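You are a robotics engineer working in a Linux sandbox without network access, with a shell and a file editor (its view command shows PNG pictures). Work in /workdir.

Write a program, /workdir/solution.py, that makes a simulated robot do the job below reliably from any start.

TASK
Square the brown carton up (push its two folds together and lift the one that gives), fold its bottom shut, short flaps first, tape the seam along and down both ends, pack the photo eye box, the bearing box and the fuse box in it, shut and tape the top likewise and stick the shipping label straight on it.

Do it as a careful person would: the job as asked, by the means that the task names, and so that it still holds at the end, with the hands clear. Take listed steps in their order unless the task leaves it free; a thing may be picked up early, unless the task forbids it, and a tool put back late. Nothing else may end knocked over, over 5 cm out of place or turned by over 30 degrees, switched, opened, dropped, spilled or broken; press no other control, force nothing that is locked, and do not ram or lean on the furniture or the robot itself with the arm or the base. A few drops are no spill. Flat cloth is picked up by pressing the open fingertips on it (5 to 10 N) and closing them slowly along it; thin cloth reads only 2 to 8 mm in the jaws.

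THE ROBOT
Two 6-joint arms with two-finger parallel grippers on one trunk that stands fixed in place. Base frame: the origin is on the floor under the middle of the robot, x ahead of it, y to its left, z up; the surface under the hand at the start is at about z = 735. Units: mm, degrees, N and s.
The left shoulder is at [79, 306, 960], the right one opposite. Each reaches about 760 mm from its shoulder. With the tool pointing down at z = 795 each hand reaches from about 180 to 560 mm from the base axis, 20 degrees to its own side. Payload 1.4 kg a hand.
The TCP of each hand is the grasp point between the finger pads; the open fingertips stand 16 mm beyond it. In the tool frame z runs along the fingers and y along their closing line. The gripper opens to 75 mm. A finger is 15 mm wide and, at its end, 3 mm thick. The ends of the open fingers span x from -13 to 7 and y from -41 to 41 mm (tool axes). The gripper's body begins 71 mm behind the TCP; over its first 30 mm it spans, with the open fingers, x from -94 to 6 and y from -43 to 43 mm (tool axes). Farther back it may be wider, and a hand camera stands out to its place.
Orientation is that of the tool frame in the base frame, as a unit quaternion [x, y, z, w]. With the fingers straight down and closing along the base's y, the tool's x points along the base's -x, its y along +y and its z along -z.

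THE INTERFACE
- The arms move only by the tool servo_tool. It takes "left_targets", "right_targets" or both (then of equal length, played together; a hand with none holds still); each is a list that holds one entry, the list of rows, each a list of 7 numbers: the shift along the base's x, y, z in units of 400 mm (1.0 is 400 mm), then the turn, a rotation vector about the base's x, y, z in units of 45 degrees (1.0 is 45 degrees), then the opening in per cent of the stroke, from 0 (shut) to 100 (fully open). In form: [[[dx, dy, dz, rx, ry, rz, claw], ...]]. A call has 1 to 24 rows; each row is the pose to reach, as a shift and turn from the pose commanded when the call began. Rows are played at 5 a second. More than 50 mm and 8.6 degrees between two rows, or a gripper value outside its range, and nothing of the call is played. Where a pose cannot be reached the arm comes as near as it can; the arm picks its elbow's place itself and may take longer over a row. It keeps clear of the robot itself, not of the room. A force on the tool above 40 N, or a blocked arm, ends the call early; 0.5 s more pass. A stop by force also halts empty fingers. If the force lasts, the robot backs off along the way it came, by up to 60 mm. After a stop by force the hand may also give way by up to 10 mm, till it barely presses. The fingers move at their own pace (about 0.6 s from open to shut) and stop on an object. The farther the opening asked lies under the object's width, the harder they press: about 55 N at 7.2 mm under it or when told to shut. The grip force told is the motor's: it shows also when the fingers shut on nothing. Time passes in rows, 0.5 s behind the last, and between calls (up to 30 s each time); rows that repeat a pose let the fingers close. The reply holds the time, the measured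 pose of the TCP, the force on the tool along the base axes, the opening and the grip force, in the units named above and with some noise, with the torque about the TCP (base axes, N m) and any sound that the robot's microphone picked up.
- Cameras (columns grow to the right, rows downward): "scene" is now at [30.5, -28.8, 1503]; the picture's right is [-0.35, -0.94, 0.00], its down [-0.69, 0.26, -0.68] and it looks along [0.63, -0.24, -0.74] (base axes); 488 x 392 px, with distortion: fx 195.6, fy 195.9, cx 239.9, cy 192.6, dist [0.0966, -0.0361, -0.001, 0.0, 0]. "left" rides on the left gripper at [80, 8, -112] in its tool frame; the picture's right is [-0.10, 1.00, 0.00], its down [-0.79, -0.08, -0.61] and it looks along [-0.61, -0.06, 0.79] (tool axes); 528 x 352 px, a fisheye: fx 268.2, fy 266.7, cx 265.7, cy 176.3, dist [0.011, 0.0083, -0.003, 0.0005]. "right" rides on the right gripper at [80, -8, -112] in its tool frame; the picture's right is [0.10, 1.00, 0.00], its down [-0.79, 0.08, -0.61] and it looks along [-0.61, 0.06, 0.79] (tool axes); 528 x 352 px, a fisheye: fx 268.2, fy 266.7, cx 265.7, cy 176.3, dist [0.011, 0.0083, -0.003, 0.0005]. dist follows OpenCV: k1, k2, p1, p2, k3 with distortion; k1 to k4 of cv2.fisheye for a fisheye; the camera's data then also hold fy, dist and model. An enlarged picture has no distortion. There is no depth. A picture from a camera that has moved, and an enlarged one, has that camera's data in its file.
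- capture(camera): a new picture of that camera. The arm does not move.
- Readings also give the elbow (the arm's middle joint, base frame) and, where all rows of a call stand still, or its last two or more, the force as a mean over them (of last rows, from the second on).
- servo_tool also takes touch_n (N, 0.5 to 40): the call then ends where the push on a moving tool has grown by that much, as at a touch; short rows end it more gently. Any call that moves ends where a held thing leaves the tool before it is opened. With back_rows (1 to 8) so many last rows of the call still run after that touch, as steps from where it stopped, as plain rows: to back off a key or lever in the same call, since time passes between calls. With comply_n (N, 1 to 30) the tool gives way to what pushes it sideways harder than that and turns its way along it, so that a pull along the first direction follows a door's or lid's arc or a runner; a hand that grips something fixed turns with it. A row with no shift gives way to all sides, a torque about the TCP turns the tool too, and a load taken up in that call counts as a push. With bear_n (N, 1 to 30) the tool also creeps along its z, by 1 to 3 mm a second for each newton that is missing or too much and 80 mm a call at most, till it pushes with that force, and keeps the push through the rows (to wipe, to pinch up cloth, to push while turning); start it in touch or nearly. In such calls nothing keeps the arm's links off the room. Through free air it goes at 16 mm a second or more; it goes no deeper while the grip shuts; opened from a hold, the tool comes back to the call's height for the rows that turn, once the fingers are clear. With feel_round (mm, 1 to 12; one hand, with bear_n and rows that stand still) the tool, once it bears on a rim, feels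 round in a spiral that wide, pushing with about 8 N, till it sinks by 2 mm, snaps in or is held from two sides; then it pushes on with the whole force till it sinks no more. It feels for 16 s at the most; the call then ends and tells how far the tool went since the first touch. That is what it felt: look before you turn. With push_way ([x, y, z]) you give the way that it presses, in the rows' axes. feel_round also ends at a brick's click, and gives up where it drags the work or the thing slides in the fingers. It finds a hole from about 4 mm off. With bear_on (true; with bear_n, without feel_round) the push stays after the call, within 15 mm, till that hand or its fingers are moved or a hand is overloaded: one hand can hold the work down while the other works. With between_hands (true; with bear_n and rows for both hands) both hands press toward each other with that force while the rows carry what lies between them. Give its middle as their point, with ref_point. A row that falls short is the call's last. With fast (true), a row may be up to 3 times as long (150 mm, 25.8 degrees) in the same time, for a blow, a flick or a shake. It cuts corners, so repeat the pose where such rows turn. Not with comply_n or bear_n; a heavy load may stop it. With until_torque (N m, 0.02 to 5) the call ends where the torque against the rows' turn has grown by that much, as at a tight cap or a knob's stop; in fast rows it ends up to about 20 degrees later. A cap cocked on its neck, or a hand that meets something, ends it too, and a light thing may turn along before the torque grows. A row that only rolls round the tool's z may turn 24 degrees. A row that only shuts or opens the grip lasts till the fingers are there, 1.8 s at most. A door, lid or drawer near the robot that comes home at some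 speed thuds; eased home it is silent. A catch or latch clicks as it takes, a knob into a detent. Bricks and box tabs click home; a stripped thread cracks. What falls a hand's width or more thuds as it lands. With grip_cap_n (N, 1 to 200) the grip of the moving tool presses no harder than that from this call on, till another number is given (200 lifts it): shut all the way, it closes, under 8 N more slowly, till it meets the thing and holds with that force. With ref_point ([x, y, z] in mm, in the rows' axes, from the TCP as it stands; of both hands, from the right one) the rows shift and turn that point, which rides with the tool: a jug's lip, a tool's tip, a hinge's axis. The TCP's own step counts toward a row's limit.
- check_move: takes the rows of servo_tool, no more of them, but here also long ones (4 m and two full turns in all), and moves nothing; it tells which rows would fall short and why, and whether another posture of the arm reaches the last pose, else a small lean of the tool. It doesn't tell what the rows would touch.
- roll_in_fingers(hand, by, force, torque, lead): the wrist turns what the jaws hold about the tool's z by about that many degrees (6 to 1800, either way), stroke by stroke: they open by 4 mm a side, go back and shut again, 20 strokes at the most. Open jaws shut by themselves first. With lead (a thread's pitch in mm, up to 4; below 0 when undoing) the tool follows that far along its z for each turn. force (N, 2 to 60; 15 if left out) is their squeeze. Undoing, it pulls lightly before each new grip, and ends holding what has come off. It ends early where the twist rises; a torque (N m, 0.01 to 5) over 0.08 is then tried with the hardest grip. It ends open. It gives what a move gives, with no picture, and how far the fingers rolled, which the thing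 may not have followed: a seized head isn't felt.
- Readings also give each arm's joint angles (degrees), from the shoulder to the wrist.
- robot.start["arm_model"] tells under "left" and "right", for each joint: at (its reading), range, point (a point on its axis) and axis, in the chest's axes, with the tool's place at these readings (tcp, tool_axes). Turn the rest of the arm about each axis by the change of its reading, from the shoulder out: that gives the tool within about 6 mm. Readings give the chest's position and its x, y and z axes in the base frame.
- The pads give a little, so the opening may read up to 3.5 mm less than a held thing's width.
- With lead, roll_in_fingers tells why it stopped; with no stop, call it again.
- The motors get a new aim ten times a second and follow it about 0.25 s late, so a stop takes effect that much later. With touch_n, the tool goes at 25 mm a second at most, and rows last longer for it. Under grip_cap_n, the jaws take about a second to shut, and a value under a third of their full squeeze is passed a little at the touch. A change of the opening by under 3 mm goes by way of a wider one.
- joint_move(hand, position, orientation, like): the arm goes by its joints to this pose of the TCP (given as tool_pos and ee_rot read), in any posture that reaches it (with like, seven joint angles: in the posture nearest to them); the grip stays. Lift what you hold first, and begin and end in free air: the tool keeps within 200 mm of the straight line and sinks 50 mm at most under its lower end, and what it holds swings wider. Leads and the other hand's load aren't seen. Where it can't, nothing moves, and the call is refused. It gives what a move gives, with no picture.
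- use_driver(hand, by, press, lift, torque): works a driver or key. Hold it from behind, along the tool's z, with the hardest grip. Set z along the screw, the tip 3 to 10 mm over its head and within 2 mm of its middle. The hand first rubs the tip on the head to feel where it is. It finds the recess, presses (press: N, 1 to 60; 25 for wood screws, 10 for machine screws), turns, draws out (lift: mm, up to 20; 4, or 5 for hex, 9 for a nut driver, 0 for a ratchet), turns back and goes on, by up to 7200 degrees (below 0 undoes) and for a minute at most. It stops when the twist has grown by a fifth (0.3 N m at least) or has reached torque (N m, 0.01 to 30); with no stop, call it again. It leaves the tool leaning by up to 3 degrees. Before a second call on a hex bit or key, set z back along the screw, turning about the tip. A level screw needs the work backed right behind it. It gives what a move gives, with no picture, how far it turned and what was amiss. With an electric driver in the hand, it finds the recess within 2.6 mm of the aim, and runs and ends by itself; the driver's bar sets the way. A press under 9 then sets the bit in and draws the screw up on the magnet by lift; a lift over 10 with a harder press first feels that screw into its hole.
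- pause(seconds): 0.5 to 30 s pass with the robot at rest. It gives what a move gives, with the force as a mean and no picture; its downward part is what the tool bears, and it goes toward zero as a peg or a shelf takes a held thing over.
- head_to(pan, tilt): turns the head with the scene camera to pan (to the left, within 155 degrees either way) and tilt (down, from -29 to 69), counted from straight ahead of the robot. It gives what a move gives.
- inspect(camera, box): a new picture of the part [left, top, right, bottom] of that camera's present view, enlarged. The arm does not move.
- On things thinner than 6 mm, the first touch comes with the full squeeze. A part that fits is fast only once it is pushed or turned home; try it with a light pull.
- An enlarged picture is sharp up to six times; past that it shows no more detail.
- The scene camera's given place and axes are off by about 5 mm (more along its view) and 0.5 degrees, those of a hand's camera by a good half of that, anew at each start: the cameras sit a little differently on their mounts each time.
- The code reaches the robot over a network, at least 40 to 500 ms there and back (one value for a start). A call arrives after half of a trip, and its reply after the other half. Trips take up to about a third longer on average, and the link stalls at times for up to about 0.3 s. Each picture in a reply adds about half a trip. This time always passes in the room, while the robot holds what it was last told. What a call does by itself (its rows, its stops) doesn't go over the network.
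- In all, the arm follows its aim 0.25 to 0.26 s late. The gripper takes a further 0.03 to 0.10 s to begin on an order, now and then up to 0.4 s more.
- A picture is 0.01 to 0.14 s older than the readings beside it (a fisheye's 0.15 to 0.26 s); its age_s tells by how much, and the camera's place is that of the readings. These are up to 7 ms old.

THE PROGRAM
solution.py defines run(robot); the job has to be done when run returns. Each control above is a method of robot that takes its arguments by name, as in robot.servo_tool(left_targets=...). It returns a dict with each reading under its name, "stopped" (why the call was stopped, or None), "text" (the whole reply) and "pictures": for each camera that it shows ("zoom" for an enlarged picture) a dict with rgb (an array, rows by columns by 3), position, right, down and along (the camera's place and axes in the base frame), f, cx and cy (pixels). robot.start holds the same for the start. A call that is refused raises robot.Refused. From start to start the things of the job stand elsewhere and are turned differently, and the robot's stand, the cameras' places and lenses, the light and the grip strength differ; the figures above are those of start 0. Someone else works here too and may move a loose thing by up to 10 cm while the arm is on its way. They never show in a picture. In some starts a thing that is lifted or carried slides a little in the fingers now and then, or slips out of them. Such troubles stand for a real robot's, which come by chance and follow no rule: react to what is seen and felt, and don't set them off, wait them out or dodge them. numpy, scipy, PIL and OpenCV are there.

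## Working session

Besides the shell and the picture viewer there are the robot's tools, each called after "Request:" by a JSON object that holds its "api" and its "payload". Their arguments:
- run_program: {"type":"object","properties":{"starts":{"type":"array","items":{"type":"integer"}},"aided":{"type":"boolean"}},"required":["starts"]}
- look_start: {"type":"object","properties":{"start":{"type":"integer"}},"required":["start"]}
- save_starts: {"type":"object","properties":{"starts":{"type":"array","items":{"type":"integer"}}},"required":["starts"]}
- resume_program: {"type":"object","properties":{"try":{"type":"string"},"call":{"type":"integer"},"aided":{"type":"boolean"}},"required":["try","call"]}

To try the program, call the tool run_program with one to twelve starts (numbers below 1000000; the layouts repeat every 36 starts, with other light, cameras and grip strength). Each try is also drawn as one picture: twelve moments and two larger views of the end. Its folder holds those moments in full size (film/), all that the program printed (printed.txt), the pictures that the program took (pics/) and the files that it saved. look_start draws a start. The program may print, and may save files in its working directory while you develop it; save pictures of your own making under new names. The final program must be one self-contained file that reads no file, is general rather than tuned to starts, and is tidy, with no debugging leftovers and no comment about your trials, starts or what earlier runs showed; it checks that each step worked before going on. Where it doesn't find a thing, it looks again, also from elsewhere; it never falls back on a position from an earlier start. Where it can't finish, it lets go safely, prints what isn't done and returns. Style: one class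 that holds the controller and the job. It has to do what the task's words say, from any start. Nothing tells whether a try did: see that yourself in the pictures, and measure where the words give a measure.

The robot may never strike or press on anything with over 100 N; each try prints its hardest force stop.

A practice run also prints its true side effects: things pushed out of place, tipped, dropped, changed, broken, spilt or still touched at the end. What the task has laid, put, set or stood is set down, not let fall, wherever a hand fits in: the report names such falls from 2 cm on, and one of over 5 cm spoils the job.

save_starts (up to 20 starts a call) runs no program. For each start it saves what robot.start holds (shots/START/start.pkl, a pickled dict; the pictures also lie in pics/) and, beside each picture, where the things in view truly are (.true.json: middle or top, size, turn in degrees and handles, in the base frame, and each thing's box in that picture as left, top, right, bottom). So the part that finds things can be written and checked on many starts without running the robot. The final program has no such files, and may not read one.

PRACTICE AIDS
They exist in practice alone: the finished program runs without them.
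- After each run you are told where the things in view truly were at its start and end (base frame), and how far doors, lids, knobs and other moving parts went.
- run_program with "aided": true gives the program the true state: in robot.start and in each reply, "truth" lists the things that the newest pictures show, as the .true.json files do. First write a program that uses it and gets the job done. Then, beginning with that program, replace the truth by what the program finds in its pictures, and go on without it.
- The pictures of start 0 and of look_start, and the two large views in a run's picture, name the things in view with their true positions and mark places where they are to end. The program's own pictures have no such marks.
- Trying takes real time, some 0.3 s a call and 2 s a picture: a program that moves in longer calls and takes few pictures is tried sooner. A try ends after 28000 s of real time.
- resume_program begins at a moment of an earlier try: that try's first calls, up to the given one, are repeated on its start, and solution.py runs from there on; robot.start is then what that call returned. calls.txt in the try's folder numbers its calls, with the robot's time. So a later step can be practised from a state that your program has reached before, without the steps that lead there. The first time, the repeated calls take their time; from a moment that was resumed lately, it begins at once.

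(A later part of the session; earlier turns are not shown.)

```bash
cd /workdir && cat src/c_shapes.py src/d_ways.py
```

```text
# ---------------------------------------------------------------- the things of the job

BOARD, CARTON_LENGTH, CARTON_WIDTH, FLAP, SLOT = 3.4, 220., 150., 75., 2.6
HALF_HEIGHTS = (51., 47.5, 51., 47.5)               # of the walls; the long ones come first and third
UPRIGHT, UPSIDE_DOWN = 54.4, 126.                    # heights of the carton's middle on its bottom and on its open top
FLAT = 2.2                                           # angle between the walls of the folded carton
BOXES = {'photo eye box': ('blue', (98., 48., 38.)), 'bearing box': ('green', (54., 54., 30.)),
         'fuse box': ('yellow', (66., 40., 26.))}
LABEL_LENGTH, LABEL_WIDTH, FEEDER_HEIGHT = 114., 76., 75.


def block(xs, ys, zs):
    return np.array(list(itertools.product(xs, ys, zs)), float)


def drum(x, y, radius, zs, sides=24):
    angles = np.arange(sides) * 360 / sides
    return np.concatenate([np.column_stack([x + radius * cos(angles), y + radius * sin(angles), z + 0 * angles])
                           for z in zs])


def placed(pose, shape):
    return [(colour, carry(pose, corners)) for colour, corners in shape]


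def carton_shape(corner=90., upper=(0, 0, 0, 0), lower=(0, 0, 0, 0)):
    """The carton round its middle, x along its length; corner is the angle between its walls."""
    parts, across = [], np.array([cos(corner), sin(corner), 0]) * CARTON_WIDTH / 2
    for k, half in enumerate(HALF_HEIGHTS):
        middle, width = (X * CARTON_LENGTH / 2, CARTON_WIDTH) if k % 2 else (-across, CARTON_LENGTH)
        wall = turn(Z, 180 * (k // 2)) @ shift(*middle) @ turn(Z, corner * (k % 2))
        parts.append(carry(wall, block((-width / 2, width / 2), (-BOARD, 0), (-half, half))))
        flap = block((SLOT - width / 2, width / 2 - SLOT), (-BOARD, 0), (0, FLAP))
        parts.append(carry(wall @ shift(z=half) @ turn(X, -upper[k]), flap))
        parts.append(carry(wall @ turn(Y, 180) @ shift(z=half) @ turn(X, -lower[k]), flap))
    return [('card', corners) for corners in parts]


def lying_shape(corner):
    """The carton on its lower long wall, round that wall's middle; x points to the folding side."""
    rise = shift(cos(corner) * CARTON_WIDTH / 2, 0, BOARD + sin(corner) * CARTON_WIDTH / 2)
    return placed(rise @ turn(X, 90), carton_shape(corner))


def standing(middle, short=0, long=0):
    """The carton with its upper flaps at these angles; middle is UPRIGHT or UPSIDE_DOWN."""
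    return placed(shift(z=middle), carton_shape(upper=(long, short) * 2, lower=[90 * (middle == UPRIGHT)] * 4))


def box_shape(name):
    colour, (long, wide, high) = BOXES[name]
    return [(colour, block((-long / 2, long / 2), (-wide / 2, wide / 2), (0, high)))]


# x points from the free end of the label to its far end
LABEL = [('white', block((-LABEL_LENGTH / 2, LABEL_LENGTH / 2), (-LABEL_WIDTH / 2, LABEL_WIDTH / 2), [FEEDER_HEIGHT]))]


# The tape gun's x runs from its handle to its roller, and its z along the roller.
GUN_REST = 29.                                       # height of its middle when it lies on the table
ROLLER, ROLLER_RADIUS = np.array([141.5, -50.5, 0]), 12.
GUN = [('red', np.vstack([block((-150, -21.5), (-28.5, -7.5), (-14, 14)), block((-148, -23.5), (-26, -10), (-16, 16))])),
       ('amber', drum(38, 8.5, 53.5, (-24.4, 24.4))), ('black', drum(*ROLLER[:2], 11.5, (-25, 25), 12))]

LEAFLET_FACE = shift(-96.5) @ turn(Y, 29) @ turn(Y, -90)
LEAFLET_PICTURES = np.array([[218, 151, 0], [228, 50, 0], [230, -50, 0], [232, -149, 0], [137, 150, 0], [140, 50, 0],
                             [130, -50, 0], [52, 100, 0], [58, -101, 0]], float)
LEAFLET = [('card', carry(LEAFLET_FACE, drum(x, y, 30, [0], 8))) for x, y, _ in LEAFLET_PICTURES]


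def ring(x, y, z, middle=0):
    """Eight points round a rectangle."""
    return np.delete(block((middle - x, middle, middle + x), (-y, 0, y), [z]), 4, 0)


def box_marks(name):
    colour, (long, wide, high) = BOXES[name]
    return [(colour, ring(long / 2 - 4, wide / 2 - 4, high), 1), (colour, ring(long / 2 + 30, wide / 2 + 30, high), -1)]


# What to look for from above: a colour, points of the thing, and whether it shows there or not.
MARKS = {
    'carton': [('card', ring(173, 114, 10, 75), 1), ('card', ring(200, 140, 10, 75), -1)],
    'tape gun': [('amber', drum(38, 8.5, 46, [53], 8), .5), ('red', block((-135, -90, -45, 38), [-16], [45]), .5),
                 ('red', block((-135, -90), (-75, 40), [45]), -.5), ('amber', drum(38, 8.5, 95, [53], 8), -.5)],
    'label': [('white', ring(42, 28, FEEDER_HEIGHT), 1), ('white', block((0, 35, 70), (-49, 49), [FEEDER_HEIGHT]), -.75),
              ('white', block([72], (-20, 20), [FEEDER_HEIGHT]), -.25)],
    'leaflet': [('card', carry(LEAFLET_FACE, LEAFLET_PICTURES), 1.3),
                ('card', carry(LEAFLET_FACE, LEAFLET_PICTURES + [0, -56, 0]), -.7),
                ('card', carry(LEAFLET_FACE, block((35, 70), (-175, -20, 20, 175), [0])), -.6)],
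    **{name: box_marks(name) for name in BOXES}}
SHAPES = {'carton': lying_shape(FLAT), 'tape gun': placed(shift(z=GUN_REST), GUN), 'label': LABEL, 'leaflet': LEAFLET,
          **{name: box_shape(name) for name in BOXES}}


def scan(view, marks, xs, ys, yaws):
    """How well marks fit at best within these ranges, up to about 1, and at which place (x, y, yaw)."""
    step, border = 4, 80
    xs, ys = (np.arange(low - step * border, high + step * border, step) for low, high in (xs, ys))
    maps = {(colour, z): from_above(view, cv2.blur(tint(view, colour), (3, 3)), TABLE + z, xs, ys)
            for colour, z in {(colour, round(z, -1)) for colour, points, _ in marks for z in points[:, 2]}}
    best = 0., (0., 0., 0.)
    for yaw in yaws:
        score = 0
        for colour, points, weight in marks:
            for x, y, z in carry(turn(Z, yaw), points):
                i, j = round(x / step), round(y / step)
                score = score + weight / len(points) * maps[colour, round(z, -1)][border + i:i - border, border + j:j - border]
        i, j = np.unravel_index(np.nan_to_num(score).argmax(), score.shape)
        if score[i, j] > best[0]:
            best = score[i, j], (xs[border + i], ys[border + j], yaw)
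    return best


def table_edges(view):
    """The x of the table's near edge, or of what hides it, and the y of its left edge."""
    def last_rise(light):
        rises = np.ma.masked_invalid(np.log(light[6:] / light[:-6]))
        strength = np.array([np.percentile(row.compressed(), 30) if row.count() > 15 else 0 for row in rises])
        return np.nonzero(strength >= min(.3, .7 * strength.max()))[0][-1]
    grey = np.where(tint(view, 'card') > .6, np.nan, view['light'])
    xs, ys = np.arange(120, 460, 2.), np.arange(620, 150, -2.)
    near = xs[last_rise(from_above(view, grey, TABLE, xs, np.arange(-450, 240, 6.)))]
    return near, ys[last_rise(from_above(view, grey, TABLE, np.arange(near + 30, 800, 6), ys).T)]


def settle(view, name, place):
    """The place of a thing on the table, refined in a close view, and how well it fits."""
    def shape(values):
        return placed(on_table(*values), SHAPES[name])
    if name != 'label':
        place = climb(lambda values: agreement(view, shape(values)), place, (6, 6, 6))[0]
    return fit(lambda values: [(view, shape(values))], place, (10, 10, 10), (24, 12, 8, 4, 2, 2))[:2]


def slot_light(view, place):
    """How light the folded carton is where the slots between its flaps should be."""
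    slots = carry(on_table(*place), block(range(32, 50, 2), np.r_[-120:-55:4, 58:120:4], [9]))
    return sample(view['light'], project(view, slots), 255).reshape(9, -1).mean(1).min()


# ---------------------------------------------------------------- room for the arms
# What is in the way is a list of blocks, each given by its eight corners.

def pairs(*balls):
    return [(x, side * y, z, radius, side * opens) for x, y, z, radius, opens in balls for side in (1, -1)]


# Balls round a hand: middle, radius and the share of the opening that they move by.
FINGER_BALLS = np.array(pairs((-3, 1, -4, 4, .5), (-12, 1, -36, 7, .5)))
HAND_BALLS = np.array(pairs((-15, 13, -74, 13, .5), (-66, 13, -76, 13, .5), (-4, 33, -99, 10, 0), (-84, 33, -99, 10, 0))
                      + [(-44, 0, -135, 34, 0), (-44, 0, -182, 36, 0), (80, 0, -128, 18, 0), (35, 0, -145, 8, 0)])
HAND_BLOCKS = [block((-30, 7), (-12, 12), (-50, 0)), block((-94, 6), (-45, 45), (-220, -70)),
               block((0, 98), (-18, 18), (-150, -110))]
TRUNK = [block((-85, 125), (-415, 415), (600, 895)), block((-70, 50), (-60, 60), (895, 1600))]
HULLS = {'label': [block((-58, 86), (-61, 61), (0, FEEDER_HEIGHT))],
         'tape gun': [block((-153, -10), (-30, -6), (0, 47)), block((-16, 165), (-63, 62), (0, 58))],
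         'leaflet': [carry(LEAFLET_FACE, block((0, 295), (-215, 215), (-80, 5)))],
         **{name: [box_shape(name)[0][1]] for name in BOXES}}

# What a hand holds: its weight, its centre of gravity, the point that it presses with, and balls round it.
Load = namedtuple('Load', 'weight centre point balls')
EMPTY = Load(0., 0 * Z, 0 * Z, np.empty((0, 5)))


def load_of(grip, weight, centre, point, balls):
    """A load from a thing's own points and the hand's pose on it."""
    balls = np.array(balls, float)
    centre, point, *middles = carry(inverse(grip), np.vstack([centre, point, balls[:, :3]]))
    return Load(weight, centre, point, np.column_stack([middles, balls[:, 3], 0 * balls[:, 3]]))


def bounds(shape):
    corners = np.concatenate([corners for _, corners in shape])
    return block(*zip(corners.min(0), corners.max(0)))


def floor_balls(hull):
    """Balls that fill the ground under a block."""
    radius = min(25, *(hull[7] - hull[0])[:2] / 2)
    xs, ys = (np.linspace(low + radius, high - radius, 1 + int((high - low) / 2 / radius))
              for low, high in zip(hull[0, :2], hull[7, :2]))
    return block(xs, ys, [radius]), radius


def hand_balls(poses, widths, balls):
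    return carry(poses, balls[:, :3] + np.multiply.outer(widths, np.outer(balls[:, 4], Y)))


def gap(points, corners):
    """How far points are from a block; negative inside it."""
    edges = corners[[4, 2, 1]] - corners[0]
    axes = edges / length(edges)[:, None]
    local = axes @ points.reshape(-1, 3).T - (axes @ corners.mean(0))[:, None]
    beyond = abs(local) - length(edges)[:, None] / 2
    outside = np.sqrt((np.maximum(beyond, 0) ** 2).sum(0))
    return (outside + np.minimum(beyond.max(0), 0)).reshape(points.shape[:-1])


def dread(margin, scale):
    """The cost of a margin: 20 where none is left, and rising evenly from a little beyond that."""
    short = -margin / scale
    return 20 * np.exp(np.minimum(short, 1)) * np.maximum(short, 1)


def search(cost, start, spread, count=70, rounds=5):
    """Random search round start; cost takes a stack of values. Gives the best values and their cost."""
    random = np.random.default_rng(0)
    best = np.array([start], float)
    costs = cost(best)
    for k in range(rounds):
        trials = best[random.integers(len(best), size=count)] + random.normal(size=(count, len(start))) * spread / 1.9 ** k
        best, costs = np.vstack([best, trials]), np.r_[costs, cost(trials)]
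        best, costs = best[np.argsort(costs)[:4]], np.sort(costs)[:4]
    return best[0], costs[0]


# ---------------------------------------------------------------- ways of a hand
# Each point of a way has a pose, an opening, the force to exert, and the share of the carton's move
# that is done by then. An action is a list of options, each a cost and the ways of its phases.
# Actions are given in the frame of the thing that they work on.

Way = namedtuple('Way', 'poses widths forces shares')
MIRROR = np.diag([1., -1, 1, 1])
ACROSS = turn(Z, 90)                                 # brings the hands to the carton's short walls


def way(poses, widths=0., forces=0 * Z, shares=0.):
    count = np.broadcast_shapes((1,), poses.shape[:-2], np.shape(widths), np.shape(forces)[:-1], np.shape(shares))
    return Way(np.broadcast_to(poses, count + (4, 4)), np.broadcast_to(widths, count),
               np.broadcast_to(forces, count + (3,)), np.broadcast_to(shares, count))


def chain(ways):
    return Way(*map(np.concatenate, zip(*ways)))


def part(whole, index):
    return Way(*(field[index] for field in whole))


def split(whole, *cuts):
    return [part(whole, slice(first, last)) for first, last in zip((0, *cuts), (*cuts, None))]


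def moved(frame, whole):
    return whole._replace(poses=frame @ whole.poses, forces=direct(frame, whole.forces))


def sided(hand, whole):
    """A way that is given for the left side, on this hand's side."""
    return whole if hand == 'left' else moved(MIRROR, whole._replace(poses=whole.poses @ MIRROR))


def between(start, goal, shares):
    """Frames on the table, these shares of the way from one place to another."""
    start, goal = np.asarray(start)[..., None, :], np.asarray(goal)[..., None, :]
    return on_table(*np.moveaxis(start + np.asarray(shares)[:, None] * (goal - start), -1, 0))


def columns(*rows):
    return np.array(rows, float).T


def vectors(x, y, z):
    return np.stack(np.broadcast_arrays(x, y, z), -1)


def aim(azimuth, tilt, roll=0):
    """Fingers that point down, tilted toward azimuth; without roll the camera is under them."""
    return turn(Z, azimuth) @ turn(Y, -tilt) @ DOWN @ turn(Z, roll)


def styles(*choices):
    """Each choice maps its values to their costs."""
    for style in itertools.product(*choices):
        yield sum(choice[value] for choice, value in zip(choices, style)), style


def clear_of(blocks, action, scale=3, most=40):
    """The options of an action in which the hand itself keeps clear of these blocks."""
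    options = []
    for cost, phases in action:
        whole = chain(phases)
        balls = hand_balls(whole.poses, whole.widths, HAND_BALLS)
        cost += sum(dread((gap(balls, corners) - HAND_BALLS[:, 3]).min(), scale) for corners in blocks) / 4
        if cost < most:
            options.append((cost, phases))
    return options


def touching(points, forces, shares=0.):
    """Shut fingertips, held in any way, go to these points."""
    return [(cost, [way(shift(*np.transpose(points)) @ aim(*style), 0, forces, shares)])
            for cost, style in styles(dict.fromkeys(range(0, 360, 30), 0), {20: 0, 40: 1, 50: 3}, {0: 0, 75: 1, -75: 1})
            if style[1] < 45 or style[2]]


def sliding(x, y, height):
    """Presses on the carton and takes it along."""
    rise, force, shares = columns((50, 0, 0), (5, 0, 0), (0, 6, 0), *((0, 6, k / 6) for k in range(1, 7)),
                                  (0, 6, 1), (0, 6, 1), (3, 0, 1), (50, 0, 1))
    return touching(vectors(x, y, height + rise), np.outer(-force, Z), shares)


def dragging(middle):
    """Pinches a standing long flap and takes the carton along."""
    rise, width, shares = columns((75, 30, 0), (0, 30, 0), (0, 0, 0), *((0, 0, k / 10) for k in range(1, 11)),
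                                  (0, 30, 1), (75, 30, 1))
    return [(cost, split(way(turn(Z, flap) @ shift(x, -CARTON_WIDTH / 2 - BOARD / 2, middle + 90 + rise) @ aim(roll, lean),
                             width, shares=shares), 2, 3, 13, 14))
            for cost, (flap, roll, lean, x) in styles({0: 0, 180: 0}, {0: 0, 180: 0}, {15: 0, -15: 0, 0: 0, 30: 1, -30: 1},
                                                      {0: 0, 55: 1, -55: 1})]


def squaring(hand, pusher, corner, bend):
    """One hand stays at the lower fold; the other pushes the far fold up, over to bend and lets it spring back."""
    flat = corner < 10
    if flat:
        angle, push = columns((1, 0), (1, 0), (1, 0), (1, 5), (2, 10), (3, 13), (4, 16), (4, 16), (5, 18), (6, 20), (6, 20),
                              (6, 20), (12, 14), (20, 8), (30, 5), (45, 4), (60, 3), (75, 3), (90, 3.5), (102, 4), (112, 4))
    else:
        angle = np.r_[corner, corner, np.linspace(corner, 112, 8)]
        push = np.interp(angle - corner, (0, 20), (0, 4)) / sin(np.clip(angle, 30, 90))
    opened = len(angle)
    angle = np.r_[angle, 112, 112, np.linspace(120, bend, 4), np.linspace(bend - 10, 60, 6), 60]
    push = np.r_[push, 4.7, 4.7, [4.] * 4, [0.] * 7]
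    out, up = CARTON_LENGTH / 2 + 147 * cos(angle), BOARD + 147 * sin(angle)
    slope = bearing(out + 107.5, up - 1.5)
    slope[opened:] = 72
    forces = vectors(0, -push * cos(slope), -push * sin(slope))
    if hand == pusher:
        tilt = np.interp(angle, (0, 60, 90, 150), (28, 43, 43, 10))
        out[:2], out[-1], up[-1] = out[:2] + 22, out[-1] + 30, up[-1] + 50
        up[:2] = up[1] + 70, 1 if flat else up[1]
        up[2:4] += 2
        forces[3:opened, 2] += .5
    else:
        tilt = np.interp(angle, (45, 105), (28, 50))
        out, up = np.r_[130, 130, 116, [107.5] * (opened - 3), 170, 220], np.r_[70, 1, [1.5] * (opened - 2), 15, 70]
        tilt, forces = tilt[:len(out)], forces[:len(out)]
        forces[2:, 2], forces[opened:] = -1, 0
    forces[1, 2] = -2.5 * flat
    return [(cost, split(moved(ACROSS, sided(hand, way(shift(x, out, up) @ aim(azimuth - 90, np.maximum(tilt, least), roll),
                                                       0, forces))), 2, opened, opened + 2, opened + 6))
            for cost, (azimuth, least, roll, x) in styles({0: 0, 15: .5, -15: .5, 30: 2, -30: 2, 45: 5},
                                                          {0: 0, 40: 2} if hand == pusher else {0: 0, 40: 1, 50: 3},
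                                                          {90: 0, -90: 0}, {0: 0})]


def tipping(hand, frame, half, before, after):
    """Open fingertips squeeze the carton's middle and tip it a quarter turn away from the robot.

    half is its half width between the hands, before and after are the heights of its middle.
    """
    angles = np.linspace(0, 90, 13)
    out, up, angle, push = columns((45, before + 45, 15, 0), (18, before, 0, 0), (2, before, 0, 0), (1, before, 0, 7),
                                   *((1, 9 + before * cos(a) + after * sin(a), .92 * a, 7) for a in angles),
                                   (1, after, 83, 7), (1, after, 83, 0), (30, after + 5, 70, 0), (50, after + 70, 55, 0))
    forces = vectors(0, -push, .7 * (push > 0))
    shares = np.r_[[0] * 4, angles / 90, [1] * 4]
    return [(cost, split(moved(frame, sided(hand, way(shift(0, half + out, up) @ turn(Y, first + angle) @ aim(cone - 90, 90, roll),
                                                      48, forces, shares))), 2, 4, 17))
            for cost, (cone, first, roll) in styles({34: 0, 44: 1, 54: 4}, {30: 0, 15: 0, 45: 0, 60: 0, 0: 0}, {90: 0, -90: 0})]


def flap_point(half, hinge, angle, radius, off):
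    """The y and z of a point outside the left flap, and the way into that flap."""
    inward = vectors(0, -cos(angle), -sin(angle))
    return (half - radius * sin(angle) + (BOARD + off) * cos(angle),
            hinge + radius * cos(angle) + (BOARD + off) * sin(angle), inward)


def creasing(hand, middle):
    """One finger folds a short flap in, and the other pinches it against its wall, so that it stays level."""
    angle, off = columns((0, 35), (0, 10), *((a, 1.5) for a in (0, 15, 30, 50, 70, 90, 110, 120, 130, 140, 150, 162)),
                         *((a, 6.5) for a in (140, 125, 110, 90, 70, 50)), (50, 45))
    tilt, back = np.interp(angle, (0, 90, 140), (28, 22, 16)), off > 2
    y, z, inward = flap_point(CARTON_LENGTH / 2, middle + HALF_HEIGHTS[1], angle, np.interp(angle, (0, 60, 155), (56, 52, 50)), off)
    z[0] += 40
    pinch = (CARTON_LENGTH / 2 - y + 1.9 + 8 * (angle < 145)) / cos(tilt)
    width = np.minimum(75, pinch + (75 - pinch) * np.interp(angle, (110, 140), (1, 0)) + 10 * back)
    forces = inward * (np.interp(angle, (0, 60, 140, 150), (0, 3.5, 4, 0)) * ~back)[:, None]
    action = [(cost, split(moved(ACROSS, sided(hand, way(shift(x, y, z) @ turn(X, -tilt) @ shift(y=width / 2 + 1.5) @ aim(0, lean, roll),
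                                                         width, forces))), 2, 14))
              for cost, (lean, roll, x) in styles({8: 0, -5: 0, 20: 1, 32: 3}, {0: 0, 180: 0}, {-35: 0, -15: 0, 10: 0, 35: 0, 55: 1})]
    return clear_of([corners for _, corners in placed(shift(z=middle), carton_shape())[1::6]], action, most=6)


def folding(hand, middle):
    """Shut fingertips fold a long flap down, and later leave it."""
    angle, radius, off, push = columns((0, 85, 50, 0), (0, 55, 10, 0), *((a, 55, 4, a / 10) for a in range(0, 41, 10)),
                                       *((a, 50, 2, 6) for a in range(50, 91, 10)), (60, 55, 12, 0), (30, 70, 40, 0))
    y, z, inward = flap_point(CARTON_WIDTH / 2, middle + HALF_HEIGHTS[0], angle, radius, off)
    return [(cost, split(sided(hand, way(shift(0, y, z) @ aim(azimuth - 90, tilt, roll), 0, inward * push[:, None])), 2, 12))
            for cost, (azimuth, tilt, roll) in styles({0: 0, 20: .5, -20: .5, 40: 2}, {38: 0, 50: 1}, {90: 0, -90: 0})]


def holding(middle):
    """The left hand holds both long flaps down, at first on the seam and then beside it."""
    top = middle + HALF_HEIGHTS[0] + BOARD
    y, z, push = columns((30, 70, 0), (17, 50, 0), (10, 35, 3), (4, 20, 6), (0, 8, 9), (0, 0, 15), (10, 28, 0))
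    seam = [(cost, split(way(shift(-45, y, top + z) @ aim(azimuth, tilt, roll), 41, np.outer(-push, Z)), 6))
            for cost, (azimuth, tilt, roll) in styles({-48: 0, -38: .5, -28: 2, -58: 2}, {40: 0, 47: 2, 30: 2}, {0: 0})]
    x, y, z, push = columns((-40, 80, 45, 0), (0, 66, 8, 0), (0, 66, 0, 14), (0, 66, 8, 0), (0, 110, 70, 0))
    side = [(cost, split(way(shift(x, y, top + z) @ aim(azimuth, tilt, roll), 0, np.outer(-push, Z)), 3))
            for cost, (azimuth, tilt, roll) in styles({-65: 0, -80: 0, -50: 2}, {48: 0, 40: 2}, {0: 0, 45: .5, -45: .5})]
    return seam, side


def gun_grip(tilt, x):
    """The hand's pose on the handle of the tape gun."""
    return shift(x, -18, -2) @ aim(0, tilt) @ shift(z=TIP)


def gun_load(grip):
    return load_of(grip, 5., (10, -3, -3), ROLLER, [(38, 8.5, 0, 56), (*ROLLER, 28), (-135, -18, 0, 20), (-80, -18, 0, 20)])


def taping(middle, grip):
    """The roller goes up the far wall, along the seam and down the near wall, where the blade cuts.

    It presses on the walls and the top, and hardly at all round the edges.
    """
    wall, top = CARTON_LENGTH / 2 + BOARD + ROLLER_RADIUS, BOARD + ROLLER_RADIUS + 2
    x, z, handle, push, press = columns(
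        (wall + 30, 30, 70, 0, 0), (wall + 18, -58, 76, 0, 0),
        (wall, -58, 76, -2, 0), (wall, -58, 76, -6, 0), (wall, -58, 76, -6, 0), (wall, -28, 76, -6, 0), (wall, -10, 76, -6, 0),
        (wall, -10, 76, -6, 0), (wall, -10, 76, -1, 0), (wall, 5, 74, -1, 0), (119, 16, 72, 0, 1), (102, top, 70, 0, 1),
        (102, top, 70, 0, 8), (102, top, 70, 0, 8), (65, top, 70, 0, 9),
        (20, top, 65, 0, 9), (-40, top, 55, 0, 9), (-80, top, 47, 0, 8), (-97, top, 45, 0, 7), (-97, top, 45, 0, 7),
        (-100, top, 45, 0, 1), (-120, 19, 43, 0, 0), (-133, 4, 43, 0, 0), (-132, -26, 43, 0, 1), (-wall, -26, 43, 2, 1),
        (-wall, -26, 43, 5.5, 1), (-wall, -26, 43, 5.5, 1), (-wall, -40, 43, 5.5, 1), (-wall, -54, 43, 5.5, 1),
        (-wall, -54, 43, 2, 1), (-wall, -54, 50, 1.5, 1), (-127, -54, 55, 1.5, 1), (-129, -54, 60, 1.5, 1), (-129, -66, 58, 1.5, 1),
        (-140, -58, 50, 0, 0), (-152, -38, 48, 0, 0), (-152, 25, 48, 0, 0))
    poses = shift(x, 0, middle + HALF_HEIGHTS[0] + z) @ turn(Y, handle) @ turn(X, 90) @ shift(*-ROLLER) @ grip
    return [(0, split(way(poses, 0, vectors(push, 0, -press)), 2, 15, 29, 34))]


def taking(grip, width, rise=80):
    """The phases in which a hand comes down on a thing, shuts and lifts it."""
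    return split(way(shift(z=np.array([rise, rise / 2, 0, 0, 6, rise])) @ grip, (width, width, width, 0, 0, 0)), 1, 3, 4)


def leaving(poses, width):
    """The phases in which a hand sets a thing down along these poses, opens and goes back."""
    return [way(poses), way(poses[-1], width), way(poses[-2::-1], width)]


def box_grip(name, lean, x):
    return shift(x, 0, BOXES[name][1][2] - 18) @ aim(0, lean)


def box_load(name, grip):
    long, wide, high = BOXES[name][1]
    return load_of(grip, 1., Z * high / 2, 0 * Z, [(x, 0, high / 2, wide / 2) for x in ((wide - long) / 2, (long - wide) / 2)])


def picking(name, grip):
    long, wide, high = BOXES[name][1]
    return [(cost, taking(turn(Z, yaw) @ shift(z=high / 2) @ turn(X, side) @ shift(z=-high / 2) @ grip, min(75, wide + 24)))
            for cost, (yaw, side) in styles(dict.fromkeys(range(0, 360, 90 if long == wide else 180), 0),
                                            {0: 0, 12: 3, -12: 3, 24: 8, -24: 8})]


def putting(name, grip):
    return [(0, leaving(shift(z=np.array([70, 10, 0])) @ grip, BOXES[name][1][1] + 16))]


# Where the boxes go in the carton: out of reach of the short flaps when these are creased.
BERTHS = {'photo eye box': (0, 36), 'bearing box': (-34, -35), 'fuse box': (34, -33)}


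def packing(name, grip):
    """Lowers a box to its berth, leaning toward the carton's middle to keep the fingers off the wall."""
    (x, y), wide = BERTHS[name], BOXES[name][1][1]
    up, inside, eased = columns((200, .3, 1), (150, .4, .6), (100, .7, .2), (50, 1, 0), (14, 1, 0), (0, 1, 0))
    action = []
    for cost, (yaw, side, (ease_x, ease_y)) in styles({0: 0, 180: 0}, {13: 0, 18: .5}, {
            (0, 0): 0, (25, 0): 1, (-25, 0): 1, (0, 22): 1, (0, -22): 1}):
        poses = (shift(x, y * inside, 2 * BOARD + wide / 2 * sin(side) + up) @ turn(Y, ease_x * eased)
                 @ turn(X, np.sign(y) * side * inside + ease_y * eased) @ turn(Z, yaw) @ grip)
        action.append((cost, leaving(poses, wide + 8)))
    return clear_of([corners for k, (_, corners) in enumerate(standing(UPRIGHT)) if k % 3 < 2], action, most=14)


def label_grip(slant, roll):
    """A level pinch, about the point where it holds the label."""
    return turn(Z, slant) @ aim(0, 90, roll)


def peeling(grip):
    x, z, width = columns((-110, 60, 34), (-92, 10, 34), (-67, 0, 34), (-43, -1, 34), (-43, -1, 0), (-47, 15, 0), (-67, 45, 0),
                          (-117, 100, 0))
    return [(0, split(way(shift(x, 0, FEEDER_HEIGHT + z) @ turn(Y, 20) @ grip, width), 1, 4, 5))]


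def sticking(frame, grip):
    """Lays the label's far end down and then, when that is held, the end in the fingers."""
    x, z, width = columns((-19, 95, 0), (-21, 50, 0), (-35, 30, 0), (-42, 9, 0), (-42, 9, 10), (-73, 15, 10), (-113, 60, 10))
    return [(cost, split(way(frame @ shift(x, 0, z) @ turn(Y, pitch) @ grip, width), 1, 3, 4, 5))
            for cost, (pitch,) in styles({23: 0, 33: 1.5, 43: 4})]


def dabbing(frame, holder):
    """Holds the label's far end down, clear of the hand at the pose holder, and then dabs all of it on."""
    x, z, push = columns((45, 60, 0), (45, 15, 0), (45, 0, 5),
                         *((x, z, push) for last, spot in ((45, 15), (15, -15), (-15, -45))
                           for x, z, push in ((last, 8, 0), (spot, 8, 0), (spot, 0, 6), (spot, 0, 6))), (-45, 8, 0), (-45, 60, 0))
    blocks = [carry(holder, corners) for corners in HAND_BLOCKS]
    action = [(cost, split(whole, 3)) for cost, (whole,) in touching(carry(frame, vectors(x, 0, z)), np.outer(-push, Z))]
    return [(clear_of(blocks, [(cost, phases[:1])], 8, np.inf)[0][0], phases) for cost, phases in action]
```

```bash
cd /workdir && cat src/e_arms.py src/f_look.py
```

```text
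# ---------------------------------------------------------------- the job

PARKED = {'left': np.array([75., -10, 100, 75, 0, 0]), 'right': np.array([-85., -10, 100, 75, 0, 0])}
READY = {'left': np.array([-5., 0, 100, 60, 0, 0]), 'right': np.array([-18., 0, 100, 60, 0, 0])}
OTHER = {'left': 'right', 'right': 'left'}
GENTLE, FIRM = 25., 200.                             # caps on the grip force
YAWS = {'carton': range(0, 360, 6), 'tape gun': range(0, 360, 6), 'label': range(-60, 61, 6), 'leaflet': range(-40, 41, 4)}
CLOSE_UP = {'carton': 580, 'tape gun': 460, 'leaflet': 600}


class Packer:
    """Steers the arms, keeps track of the things on the table and does the job."""

    def __init__(self, robot):
        self.robot, self.reading, self.heard = robot, robot.start, ''
        self.command = {hand: np.r_[self.read_joints(hand), 75] for hand in SIDE}    # joints and opening
        self.errors = {hand: np.zeros(15) for hand in SIDE}     # of the joints, the arm's place and its camera
        self.mounts = {hand: inverse(self.read_pose(hand)) @ view_of(robot.start['pictures'][hand])['pose'] for hand in SIDE}
        self.sightings, self.touches = ({hand: [] for hand in SIDE} for _ in range(2))
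        self.loads, self.returns, self.cap = dict.fromkeys(SIDE, EMPTY), {}, FIRM
        self.scene, self.scene_error, self.near, self.left = None, np.eye(4), 150., 600.
        self.places, self.shape, self.corner, self.middle, self.pusher = {}, SHAPES['carton'], FLAT, UPSIDE_DOWN, None

    # ------------------------------------------------------------ moving

    def read_pose(self, hand):
        pose = shift(*self.reading[hand + '_tool_pos'])
        pose[:3, :3] = Rotation.from_quat(self.reading[hand + '_ee_rot']).as_matrix()
        return pose @ shift(z=TIP)

    def read_joints(self, hand):
        return solve_arm(hand, self.read_pose(hand))[0]

    def bent_joints(self, hand):
        """The readings with what the present push bends beyond them."""
        joints = self.read_joints(hand)
        return joints - (self.command[hand][:6] - joints) * STIFFNESS * FLEX

    def tip(self, hand):
        return true_pose(hand, self.bent_joints(hand), self.errors[hand])

    def opening(self, hand):
        return self.reading[hand + '_gripper_width']

    def posture(self, hand, poses):
        """The true joints for these poses, the frames of the arm, and the margin of its reach."""
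        stand = shift(*self.errors[hand][6:9])
        joints, room = solve_arm(hand, inverse(stand) @ poses)
        return joints, [stand @ frame for frame in arm_frames(hand, joints)], room

    def orders(self, hand, joints, frames, forces, load):
        """The joints to command so that the soft arm stands at these, bears its load and exerts these forces."""
        moments = (np.cross(direct(frames[-1], load.point), forces) + np.cross(direct(frames[-1], load.centre), load.weight * Z))
        give = joint_torques(frames, forces + load.weight * Z, moments) * (1 / STIFFNESS + FLEX)
        return joints - self.errors[hand][:6] - sag(frames), give

    def route_of(self, hand, whole):
        """The commands for a way. The robot takes an arm that lags by 130 mm for blocked."""
        idle, give = self.orders(hand, *self.posture(hand, whole.poses)[:2], whole.forces, self.loads[hand])
        lag = length(origin(arm_frames(hand, idle + give)[-1]) - origin(arm_frames(hand, idle)[-1]))
        joints = idle + give * (112 / np.maximum(lag, 112))[:, None]
        return np.column_stack([np.clip(joints, JOINT_LOW + .5, JOINT_HIGH - .5), whole.widths])

    def drive(self, routes, step=36, hold=0):
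        """Takes the arms through lists of commands together, by rows of up to step mm."""
        def tools(hand, commands):
            return arm_frames(hand, commands[:, :6])[-1] @ shift(z=-TIP)
        count, cuts, rows = max(map(len, routes.values())) + hold, 1, {}
        routes = {hand: np.vstack([self.command[hand], route, *[route[-1]] * (count - len(route))]) for hand, route in routes.items()}
        for hand, route in routes.items():
            poses = tools(hand, route)
            steps = np.array([six_of(pose) for pose in inverse(poses[:-1]) @ poses[1:]])
            cuts = np.maximum(cuts, np.ceil(np.max([length(steps[:, :3]) / step, length(steps[:, 3:]) / 7,
                                                    abs(np.diff(route[:, :6], axis=0)).max(1) / 7], 0)).astype(int))
        for hand, route in routes.items():
            rows[hand] = np.vstack([np.linspace([*a[:6], b[6]], b, n + 1)[1:] for a, b, n in zip(route, route[1:], cuts)])
        for first in range(0, cuts.sum(), 24):
            targets = {}
            for hand in rows:
                start, *poses = tools(hand, np.vstack([self.command[hand], rows[hand][first:first + 24]]))
                targets[hand + '_targets'] = [[
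                    [*((origin(pose) - origin(start)) / 400).tolist(), *(six_of(pose @ inverse(start))[3:] / 45).tolist(), float(row[6]) / .75]
                    for pose, row in zip(poses, rows[hand][first:])]]
            self.reading = self.robot.servo_tool(**targets, grip_cap_n=self.cap)
            self.heard += str(self.reading.get('heard', ''))
            self.command.update({hand: rows[hand][:first + 24][-1] for hand in rows})
            stop = self.reading['stopped']
            if stop or 'out of reach' in self.reading['text']:
                rest = {hand: rows.get(hand, self.command[hand][None]) for hand in SIDE}
                self.anchor()
                if not stop or 'left the tool' not in stop or any(self.loads[hand].weight for hand in SIDE):
                    raise RuntimeError(stop or 'a pose was out of reach')
                done = first + int(re.search(r'row (\d+)', stop)[1]) - 1
                return self.drive({hand: route[min(done, len(route) - 1):] for hand, route in rest.items()}, step)

    def anchor(self):
        """After a stop the robot has changed its aim; this gives it a known one where the arms stand."""
        for hand in SIDE:
            joints = self.read_joints(hand)
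            self.command[hand] = np.r_[joints, self.command[hand][6]]
            tool = arm_frames(hand, joints)[-1] @ shift(z=-TIP)
            try:
                self.reading = self.robot.joint_move(hand=hand, position=origin(tool).tolist(),
                                                     orientation=Rotation.from_matrix(tool[:3, :3]).as_quat().tolist())
            except self.robot.Refused:
                continue

    def follow(self, ways, step=14, hold=1):
        self.drive({hand: self.route_of(hand, whole) for hand, whole in ways.items()}, step, hold)

    def phase(self, plans, k, step=14, hold=1):
        """Follows one phase of the hands' plans."""
        self.follow({hand: phases[k] for hand, phases in plans.items()}, step, hold)

    def arm_blocks(self, hand, joints):
        frames = arm_frames(hand, joints + self.errors[hand][:6])
        parts = [carry(frames[6], corners) for corners in HAND_BLOCKS]
        parts += [carry(frames[1], block((-45, 45), (-45, 45), (0, UPPER_ARM + 40))),
                  carry(frames[2], block((0, FOREARM + 35), (-40, 40), (0, ELBOW_RISE + 40)))]
        return [corners + self.errors[hand][6:9] for corners in parts]

    def table(self):
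        return block((self.near, 1200), (-1200, 900), (TABLE - 60, TABLE))

    def blocks(self, names):
        return [carry(on_table(*self.places[name]), corners) for name in names if name in self.places
                for corners in HULLS.get(name, [bounds(self.shape)])]

    def arm_balls(self, frames, widths, balls):
        """The middles and radii of balls round the hand and the forearm."""
        arm = np.stack([origin(frames[4]), origin(frames[3]), origin(frames[2] @ shift(130, 0, ELBOW_RISE))], -2)
        return np.concatenate([hand_balls(frames[6], widths, balls), arm], -2), np.r_[balls[:, 3], 40, 42, 40]

    def travel(self, goals):
        """Takes hands to these commands round all that is in the way."""
        routes = {}
        for hand, goal in goals.items():
            start, other = self.command[hand], OTHER[hand]
            balls = np.vstack([FINGER_BALLS, HAND_BALLS, self.loads[hand].balls])
            others = [self.command[other], *routes.get(other, [])[::-4]]
            blocks = [self.table(), *TRUNK, *self.blocks(self.places), *(b for q in others for b in self.arm_blocks(other, q[:6]))]

            def joints(bends, count):
                t = np.linspace(0, 1, count + 1)[:, None]
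                bends = bends[..., None, :]
                bowed = start[:6] + t * (goal - start)[:6] + sin(180 * t) * bends[..., :6] + sin(360 * t) * bends[..., 6:]
                return np.clip(bowed, JOINT_LOW + .5, JOINT_HIGH - .5)

            def cost(bends):
                path = joints(bends, 18)
                frames = [shift(*self.errors[hand][6:9]) @ frame for frame in arm_frames(hand, path + self.errors[hand][:6])]
                middles, radii = self.arm_balls(frames, np.full(path.shape[:-1], max(start[6], goal[6])), balls)
                margin = np.min([(gap(middles, corners) - radii).min(-1) for corners in blocks], 0)
                return dread(margin, 12).mean(-1) * 4 + length(np.diff(path, axis=-2)).sum(-1) / 25
            bends = search(cost, np.zeros(12), np.repeat((22, 8), 6), 40, 5)[0]
            count = 1 + int(abs(np.diff(joints(bends, 18), axis=0)).max(1).sum() / 5)
            routes[hand] = np.column_stack([joints(bends, count)[1:], np.full(count, goal[6])])
        self.drive(routes)

    def approach(self, plans):
        """Brings hands to the beginning of their plans, and through the first phase."""
        self.travel({hand: self.route_of(hand, part(phases[0], [0]))[0] for hand, phases in plans.items()})
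        self.phase(plans, 0, 22)

    def stand_back(self, postures=READY, hands=SIDE):
        goals = {hand: np.r_[postures[hand], self.command[hand][6]] for hand in hands}
        goals = {hand: goal for hand, goal in goals.items() if abs(goal - self.command[hand]).max() > 3}
        if goals:
            self.travel(goals)

    # ------------------------------------------------------------ planning

    def hindrance(self, middles, radii, boxes):
        """The cost of balls coming near the things beside the carton; boxes is the most that a box can cost."""
        total = 0
        for name in set(self.places) - {'carton'}:
            margin = np.min([(gap(middles, corners) - radii).min((-1, -2)) for corners in self.blocks([name])], 0)
            total = total + np.minimum(dread(margin, 7), boxes if name in BOXES else np.inf)
        return total

    def rate(self, hand, action, starts, goals=None, load=EMPTY, boxes=np.inf):
        """The cost of each option of an action, for each of these places or of these moves of its frame."""
        ways = Way(*map(np.stack, zip(*(chain(phases) for _, phases in action))))
        count = len(ways.widths[0])
        ways = part(ways, (slice(None), np.unique(np.linspace(0, count - 1, 1 + count // 2 if np.ndim(goals) + np.ndim(starts) > 2 else count).round().astype(int))))
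        stands = between(starts, starts if goals is None else goals, ways.shares[0])[..., None, :, :, :]
        poses = stands @ ways.poses
        room = solve_arm(hand, shift(*-self.errors[hand][6:9]) @ poses)[1].min(-1)
        costs = np.array([cost for cost, _ in action]) + dread(room, 2.5)
        hopeful = costs < np.minimum(costs.min(-1, keepdims=True) + 25, 60)
        joints, frames, room = self.posture(hand, poses[hopeful])
        idle, give = self.orders(hand, joints, frames, direct(stands, ways.forces)[hopeful], load)
        room = np.minimum(idle + give - JOINT_LOW, JOINT_HIGH - idle - give).min((-1, -2))
        widths = np.broadcast_to(ways.widths, poses.shape[:-2])[hopeful]
        middles, radii = self.arm_balls(frames, widths, np.vstack([FINGER_BALLS, load.balls, HAND_BALLS]))
        own = slice(len(FINGER_BALLS) + len(load.balls), None)
        extra = dread(room, 2) / 2 + self.hindrance(middles, radii, boxes)
        extra += dread((gap(middles[..., own, :], self.table()) - radii[own]).min((-1, -2)), 3)
        extra += dread((gap(middles, TRUNK[0]) - radii).min((-1, -2)), 10)
        costs[hopeful] += extra
        costs[~hopeful] += 60
        return costs

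    def effort(self, works, starts, goals=None, boxes=np.inf):
        """The cost of works, each a hand, an action and perhaps a load, when they are done in the best way."""
        return sum(self.rate(hand, action, starts, goals, *load, boxes=boxes).min(-1) for hand, action, *load in works)

    def plan(self, hand, action, start=None, goal=None, load=EMPTY):
        """The phases of an action's best option, in the base frame; at the carton if no place is given."""
        start = self.places['carton'] if start is None else start
        costs = self.rate(hand, action, start, goal, load)
        if costs.min() > 75:
            raise RuntimeError(f'the {hand} hand has no way there')
        return [moved(between(start, start if goal is None else goal, whole.shares), whole) for whole in action[costs.argmin()][1]]

    def crowding(self, hull, start, goals, boxes=np.inf, overhang=25):
        """The cost of the carton's going to these places: for the way, what is near it and the table's edges."""
        balls, radius = floor_balls(hull)
        corners = carry(on_table(*goals.T), hull)
        edge = np.minimum(corners[..., 0].min(-1) - self.near + overhang, self.left - corners[..., 1].max(-1))
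        moves = abs(goals - start) @ (1 / 70, 1 / 70, 1 / 25)
        near = self.hindrance(carry(between(start, goals, (.25, .5, .75, 1)), balls), radius, boxes)
        return near + dread(edge, 8) + moves + 3 * (moves > 0)

    # ------------------------------------------------------------ looking

    def scene_view(self, picture):
        view = view_of(picture)
        return dict(view, pose=view['pose'] @ self.scene_error)

    def hand_view(self, hand):
        """A picture of a hand's camera; the arm must have been at rest."""
        picture = self.robot.capture(camera=hand)['pictures'][hand]
        return dict(view_of(picture), pose=self.tip(hand) @ self.mounts[hand] @ nudge(self.errors[hand][9:]))

    def turn_head(self, pan):
        self.reading = self.robot.head_to(pan=pan, tilt=56.)
        self.scene = self.scene_view(self.robot.capture(camera='scene')['pictures']['scene'])

    def zoom(self, point, size):
        """An enlarged picture, size mm wide, round a point."""
        whole = np.array(self.scene['light'].shape[::-1])
        half = size / 2 * self.scene['f'] / length(point - origin(self.scene['pose'])) * whole / whole[0]
        middle = np.clip(project(self.scene, np.array(point, float)), half, whole - half)
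        box = np.r_[middle - half, middle + half].astype(int).tolist()
        return self.scene_view(self.robot.inspect(camera='scene', box=box)['pictures']['zoom'])

    def overviews(self):
        """Views of the whole table, set after set: from the head, from the head turned, and from the hands."""
        for pan in (-15., -35., 10.):
            self.turn_head(pan)
            yield [self.scene, self.zoom((480, 130, TABLE), 800), self.zoom((520, -400, TABLE), 900)]
        self.stand_back()
        self.reading = self.robot.pause(seconds=1.)
        views = [self.hand_view(hand) for hand in SIDE]
        self.stand_back(PARKED)
        yield views

    def close_up(self, name, place):
        """Refines a thing's place in an enlarged picture. Gives that picture, or None if it is not there."""
        middle = carry(on_table(*place), bounds(SHAPES[name])).mean(0)
        view = self.zoom(middle, CLOSE_UP.get(name, 320))
        if name == 'leaflet':
            self.places[name] = np.array(place)
            return view
        if name == 'carton':
            opposite = (*(2 * middle[:2] - place[:2]), place[2] + 180)
            place = min((settle(view, name, guess)[0] for guess in (place, opposite)), key=lambda guess: slot_light(view, guess))
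        place, share = settle(view, name, place)
        if share > .45:
            self.places[name] = np.array([*place[:2], wrap(place[2])])
            return view

    def find(self, names):
        """Searches the table for these things, and gives an enlarged picture of each."""
        self.stand_back(PARKED)
        found = {}
        for views in self.overviews():
            if not self.places:
                self.near, self.left = table_edges(self.scene)
            for name in set(names) - set(found):
                xs = 560 if name == 'leaflet' else 150, 1000
                score, place = max(scan(view, MARKS[name], xs, (-850, self.left), YAWS.get(name, range(0, 180, 6))) for view in views)
                view = score > .4 and self.close_up(name, place)
                if view:
                    found[name] = view
            if len(found) == len(names):
                return found
        raise RuntimeError('not found: ' + ', '.join(set(names) - set(found)))

    def refind(self, name):
        """Looks at a thing where it was, and searches for it if it has gone."""
        if not self.close_up(name, self.places[name]):
            self.find([name])

    def survey(self):
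        """Finds everything, and from the things' known sizes how the head camera sits on its mount."""
        views = self.find(list(MARKS))
        del views['leaflet']

        def model(values):
            return [(dict(view, pose=view['pose'] @ nudge(values[:6])), placed(on_table(*place), SHAPES[name]))
                    for (name, view), place in zip(views.items(), values[6:].reshape(-1, 3))]
        start = np.concatenate([np.zeros(6), *(self.places[name] for name in views)])
        values = fit(model, start, [5, 7, 9, .5, .5, .5] + [30, 30, 10] * len(views), (8, 8, 4, 2, 2))[0]
        self.scene_error = self.scene_error @ nudge(values[:6])
        self.places.update(zip(views, values[6:].reshape(-1, 3)))

    def view_points(self, hand, count=8):
        """Postures, as unlike as can be, in which a hand's camera sees much of what is on the table."""
        random, tries = np.random.default_rng(1), 3000
        carton = carry(on_table(*self.places['carton']), bounds(self.shape)).mean(0)
        others = np.mean([(*self.places[name][:2], TABLE) for name in (*BOXES, 'label')], 0)
        poses = (aim(random.uniform(-70, 70, tries) - 30 * SIDE[hand], random.uniform(-5, 45, tries))
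                 @ turn(X, random.uniform(-35, 35, tries)) @ turn(Z, random.uniform(-50, 50, tries)))
        camera = (carton + (others - carton) * (.55 if hand == 'left' else .05) + random.normal(0, 20, (tries, 3))
                  - direct(poses, (-.35, 0, .94)) * random.uniform(280, 400, (tries, 1)))
        poses[:, :3, 3] = camera - direct(poses, origin(self.mounts[hand]))
        joints, frames, room = self.posture(hand, poses)
        middles, radii = self.arm_balls(frames, np.zeros(tries), np.vstack([FINGER_BALLS, HAND_BALLS]))
        margin = np.min([(gap(middles, corners) - radii).min(-1) for corners in TRUNK + self.blocks(self.places)], 0)
        joints = joints[(room > 8) & (margin > 55) & (origin(poses)[:, 2] > TABLE + 120) & (poses[:, 2, 2] < -.55)][:150]
        chosen = joints[:1]
        while len(chosen) < count:
            chosen = np.vstack([chosen, joints[length((joints[:, None] - chosen) * (2, 1, 1, 1, 1, .7)).min(1).argmax()]])
        return chosen[np.argsort(chosen[:, 5])]

    def fit_arm(self, hand):
        """Fits the errors of an arm to where its camera was seen to be and where it touched the table."""
        joints, cameras, weights = map(np.array, zip(*self.sightings[hand]))
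        usual = np.array([1, 1, 1, 5, 5, 3, 20, 20, 20, 2.5, 2.5, 4, .35, .35, .35])

        def misses(errors):
            poses = inverse(cameras) @ true_pose(hand, joints, errors) @ self.mounts[hand] @ nudge(errors[9:])
            heights = [(true_pose(hand, touch, errors)[2, 3] - TABLE - 1.2) / .3 for touch in self.touches[hand]]
            return np.concatenate([*(weight @ six_of(pose) for weight, pose in zip(weights, poses)), heights, errors / usual])
        self.errors[hand] = least_squares(misses, self.errors[hand], loss='soft_l1', f_scale=2).x

    def calibrate(self):
        """The arms are not where they read: each camera is located from the things in several postures."""
        before = dict(self.places)
        shape = [piece for name in set(MARKS) - {'leaflet'} for piece in placed(on_table(*self.places[name]), SHAPES[name])]
        for hand in SIDE:
            self.sightings[hand] = []
            for joints in self.view_points(hand):
                self.travel({hand: np.r_[joints, 0]})
                self.reading = self.robot.pause(seconds=.5)
                pose, share, information = locate(self.hand_view(hand), shape)
                if share > .4:
                    doubt = 4 * inverse(information + 1e-6 * np.eye(6)) + np.diag(np.repeat((.7, .15), 3) ** 2)
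                    self.sightings[hand].append((self.bent_joints(hand), pose, np.linalg.cholesky(inverse(doubt)).T))
            self.stand_back(PARKED, [hand])
        for name in ('carton', 'tape gun', *BOXES):
            self.refind(name)
        if length(self.places['carton'] - before['carton']) > 4 or min(map(len, self.sightings.values())) < 5:
            raise RuntimeError('the hands could not be located')
        for hand in SIDE:
            self.fit_arm(hand)

    def match_carton(self, view, shape, place):
        """The place that suits this shape of the carton best, and the share of its outline that is met there."""
        place = climb(lambda values: agreement(view, placed(on_table(*values), shape)), place, (10, 10, 6))[0]
        return fit(lambda values: [(view, placed(on_table(*values), shape))], place, (10, 10, 10), (16, 8, 4, 2, 2))[:2]

    def carton_view(self):
        self.stand_back()
        return self.zoom(carry(on_table(*self.places['carton']), bounds(self.shape)).mean(0), 620)

    def measure(self, *shapes):
        """Measures the carton, and tells which of these shapes it has; without any, it has kept its shape."""
        shapes = shapes or [self.shape]
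        view = self.carton_view()
        matches = [self.match_carton(view, shape, self.places['carton']) for shape in shapes]
        best = int(np.argmax([share for _, share in matches]))
        if matches[best][1] < .35:
            raise RuntimeError('the carton is not as it should be')
        self.places['carton'], self.shape = matches[best][0], shapes[best]
        return best

    def measure_corner(self):
        """Measures the lying carton and the angle between its walls."""
        def shape(values):
            return placed(on_table(*values[:3]), lying_shape(values[3]))
        view = self.carton_view()
        values = max((climb(lambda values: agreement(view, shape(values)), (*self.places['carton'], corner), (10, 10, 4, 8), 2)
                      for corner in (8, 45, 90)), key=lambda result: result[1])[0]
        values, share, _ = fit(lambda values: [(view, shape(values))], values, (10, 10, 10, 10), (16, 8, 4, 2, 2))
        if share < .35:
            raise RuntimeError('the carton is not as it should be')
        self.places['carton'], self.corner = values[:3], max(values[3], FLAT)
        self.shape = lying_shape(self.corner)

    def confirm(self, hand, name):
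        """Checks with the camera of the hand that has come for a thing that it still lies there, and where exactly."""
        self.reading = self.robot.pause(seconds=.5)
        view = self.hand_view(hand)
        place, share, _ = fit(lambda values: [(view, placed(on_table(*values), SHAPES[name]))], self.places[name], (4, 4, 3), (8, 4, 2, 2))
        if share < .25:
            raise RuntimeError(f'the {name} is no longer where it was')
        return place
```

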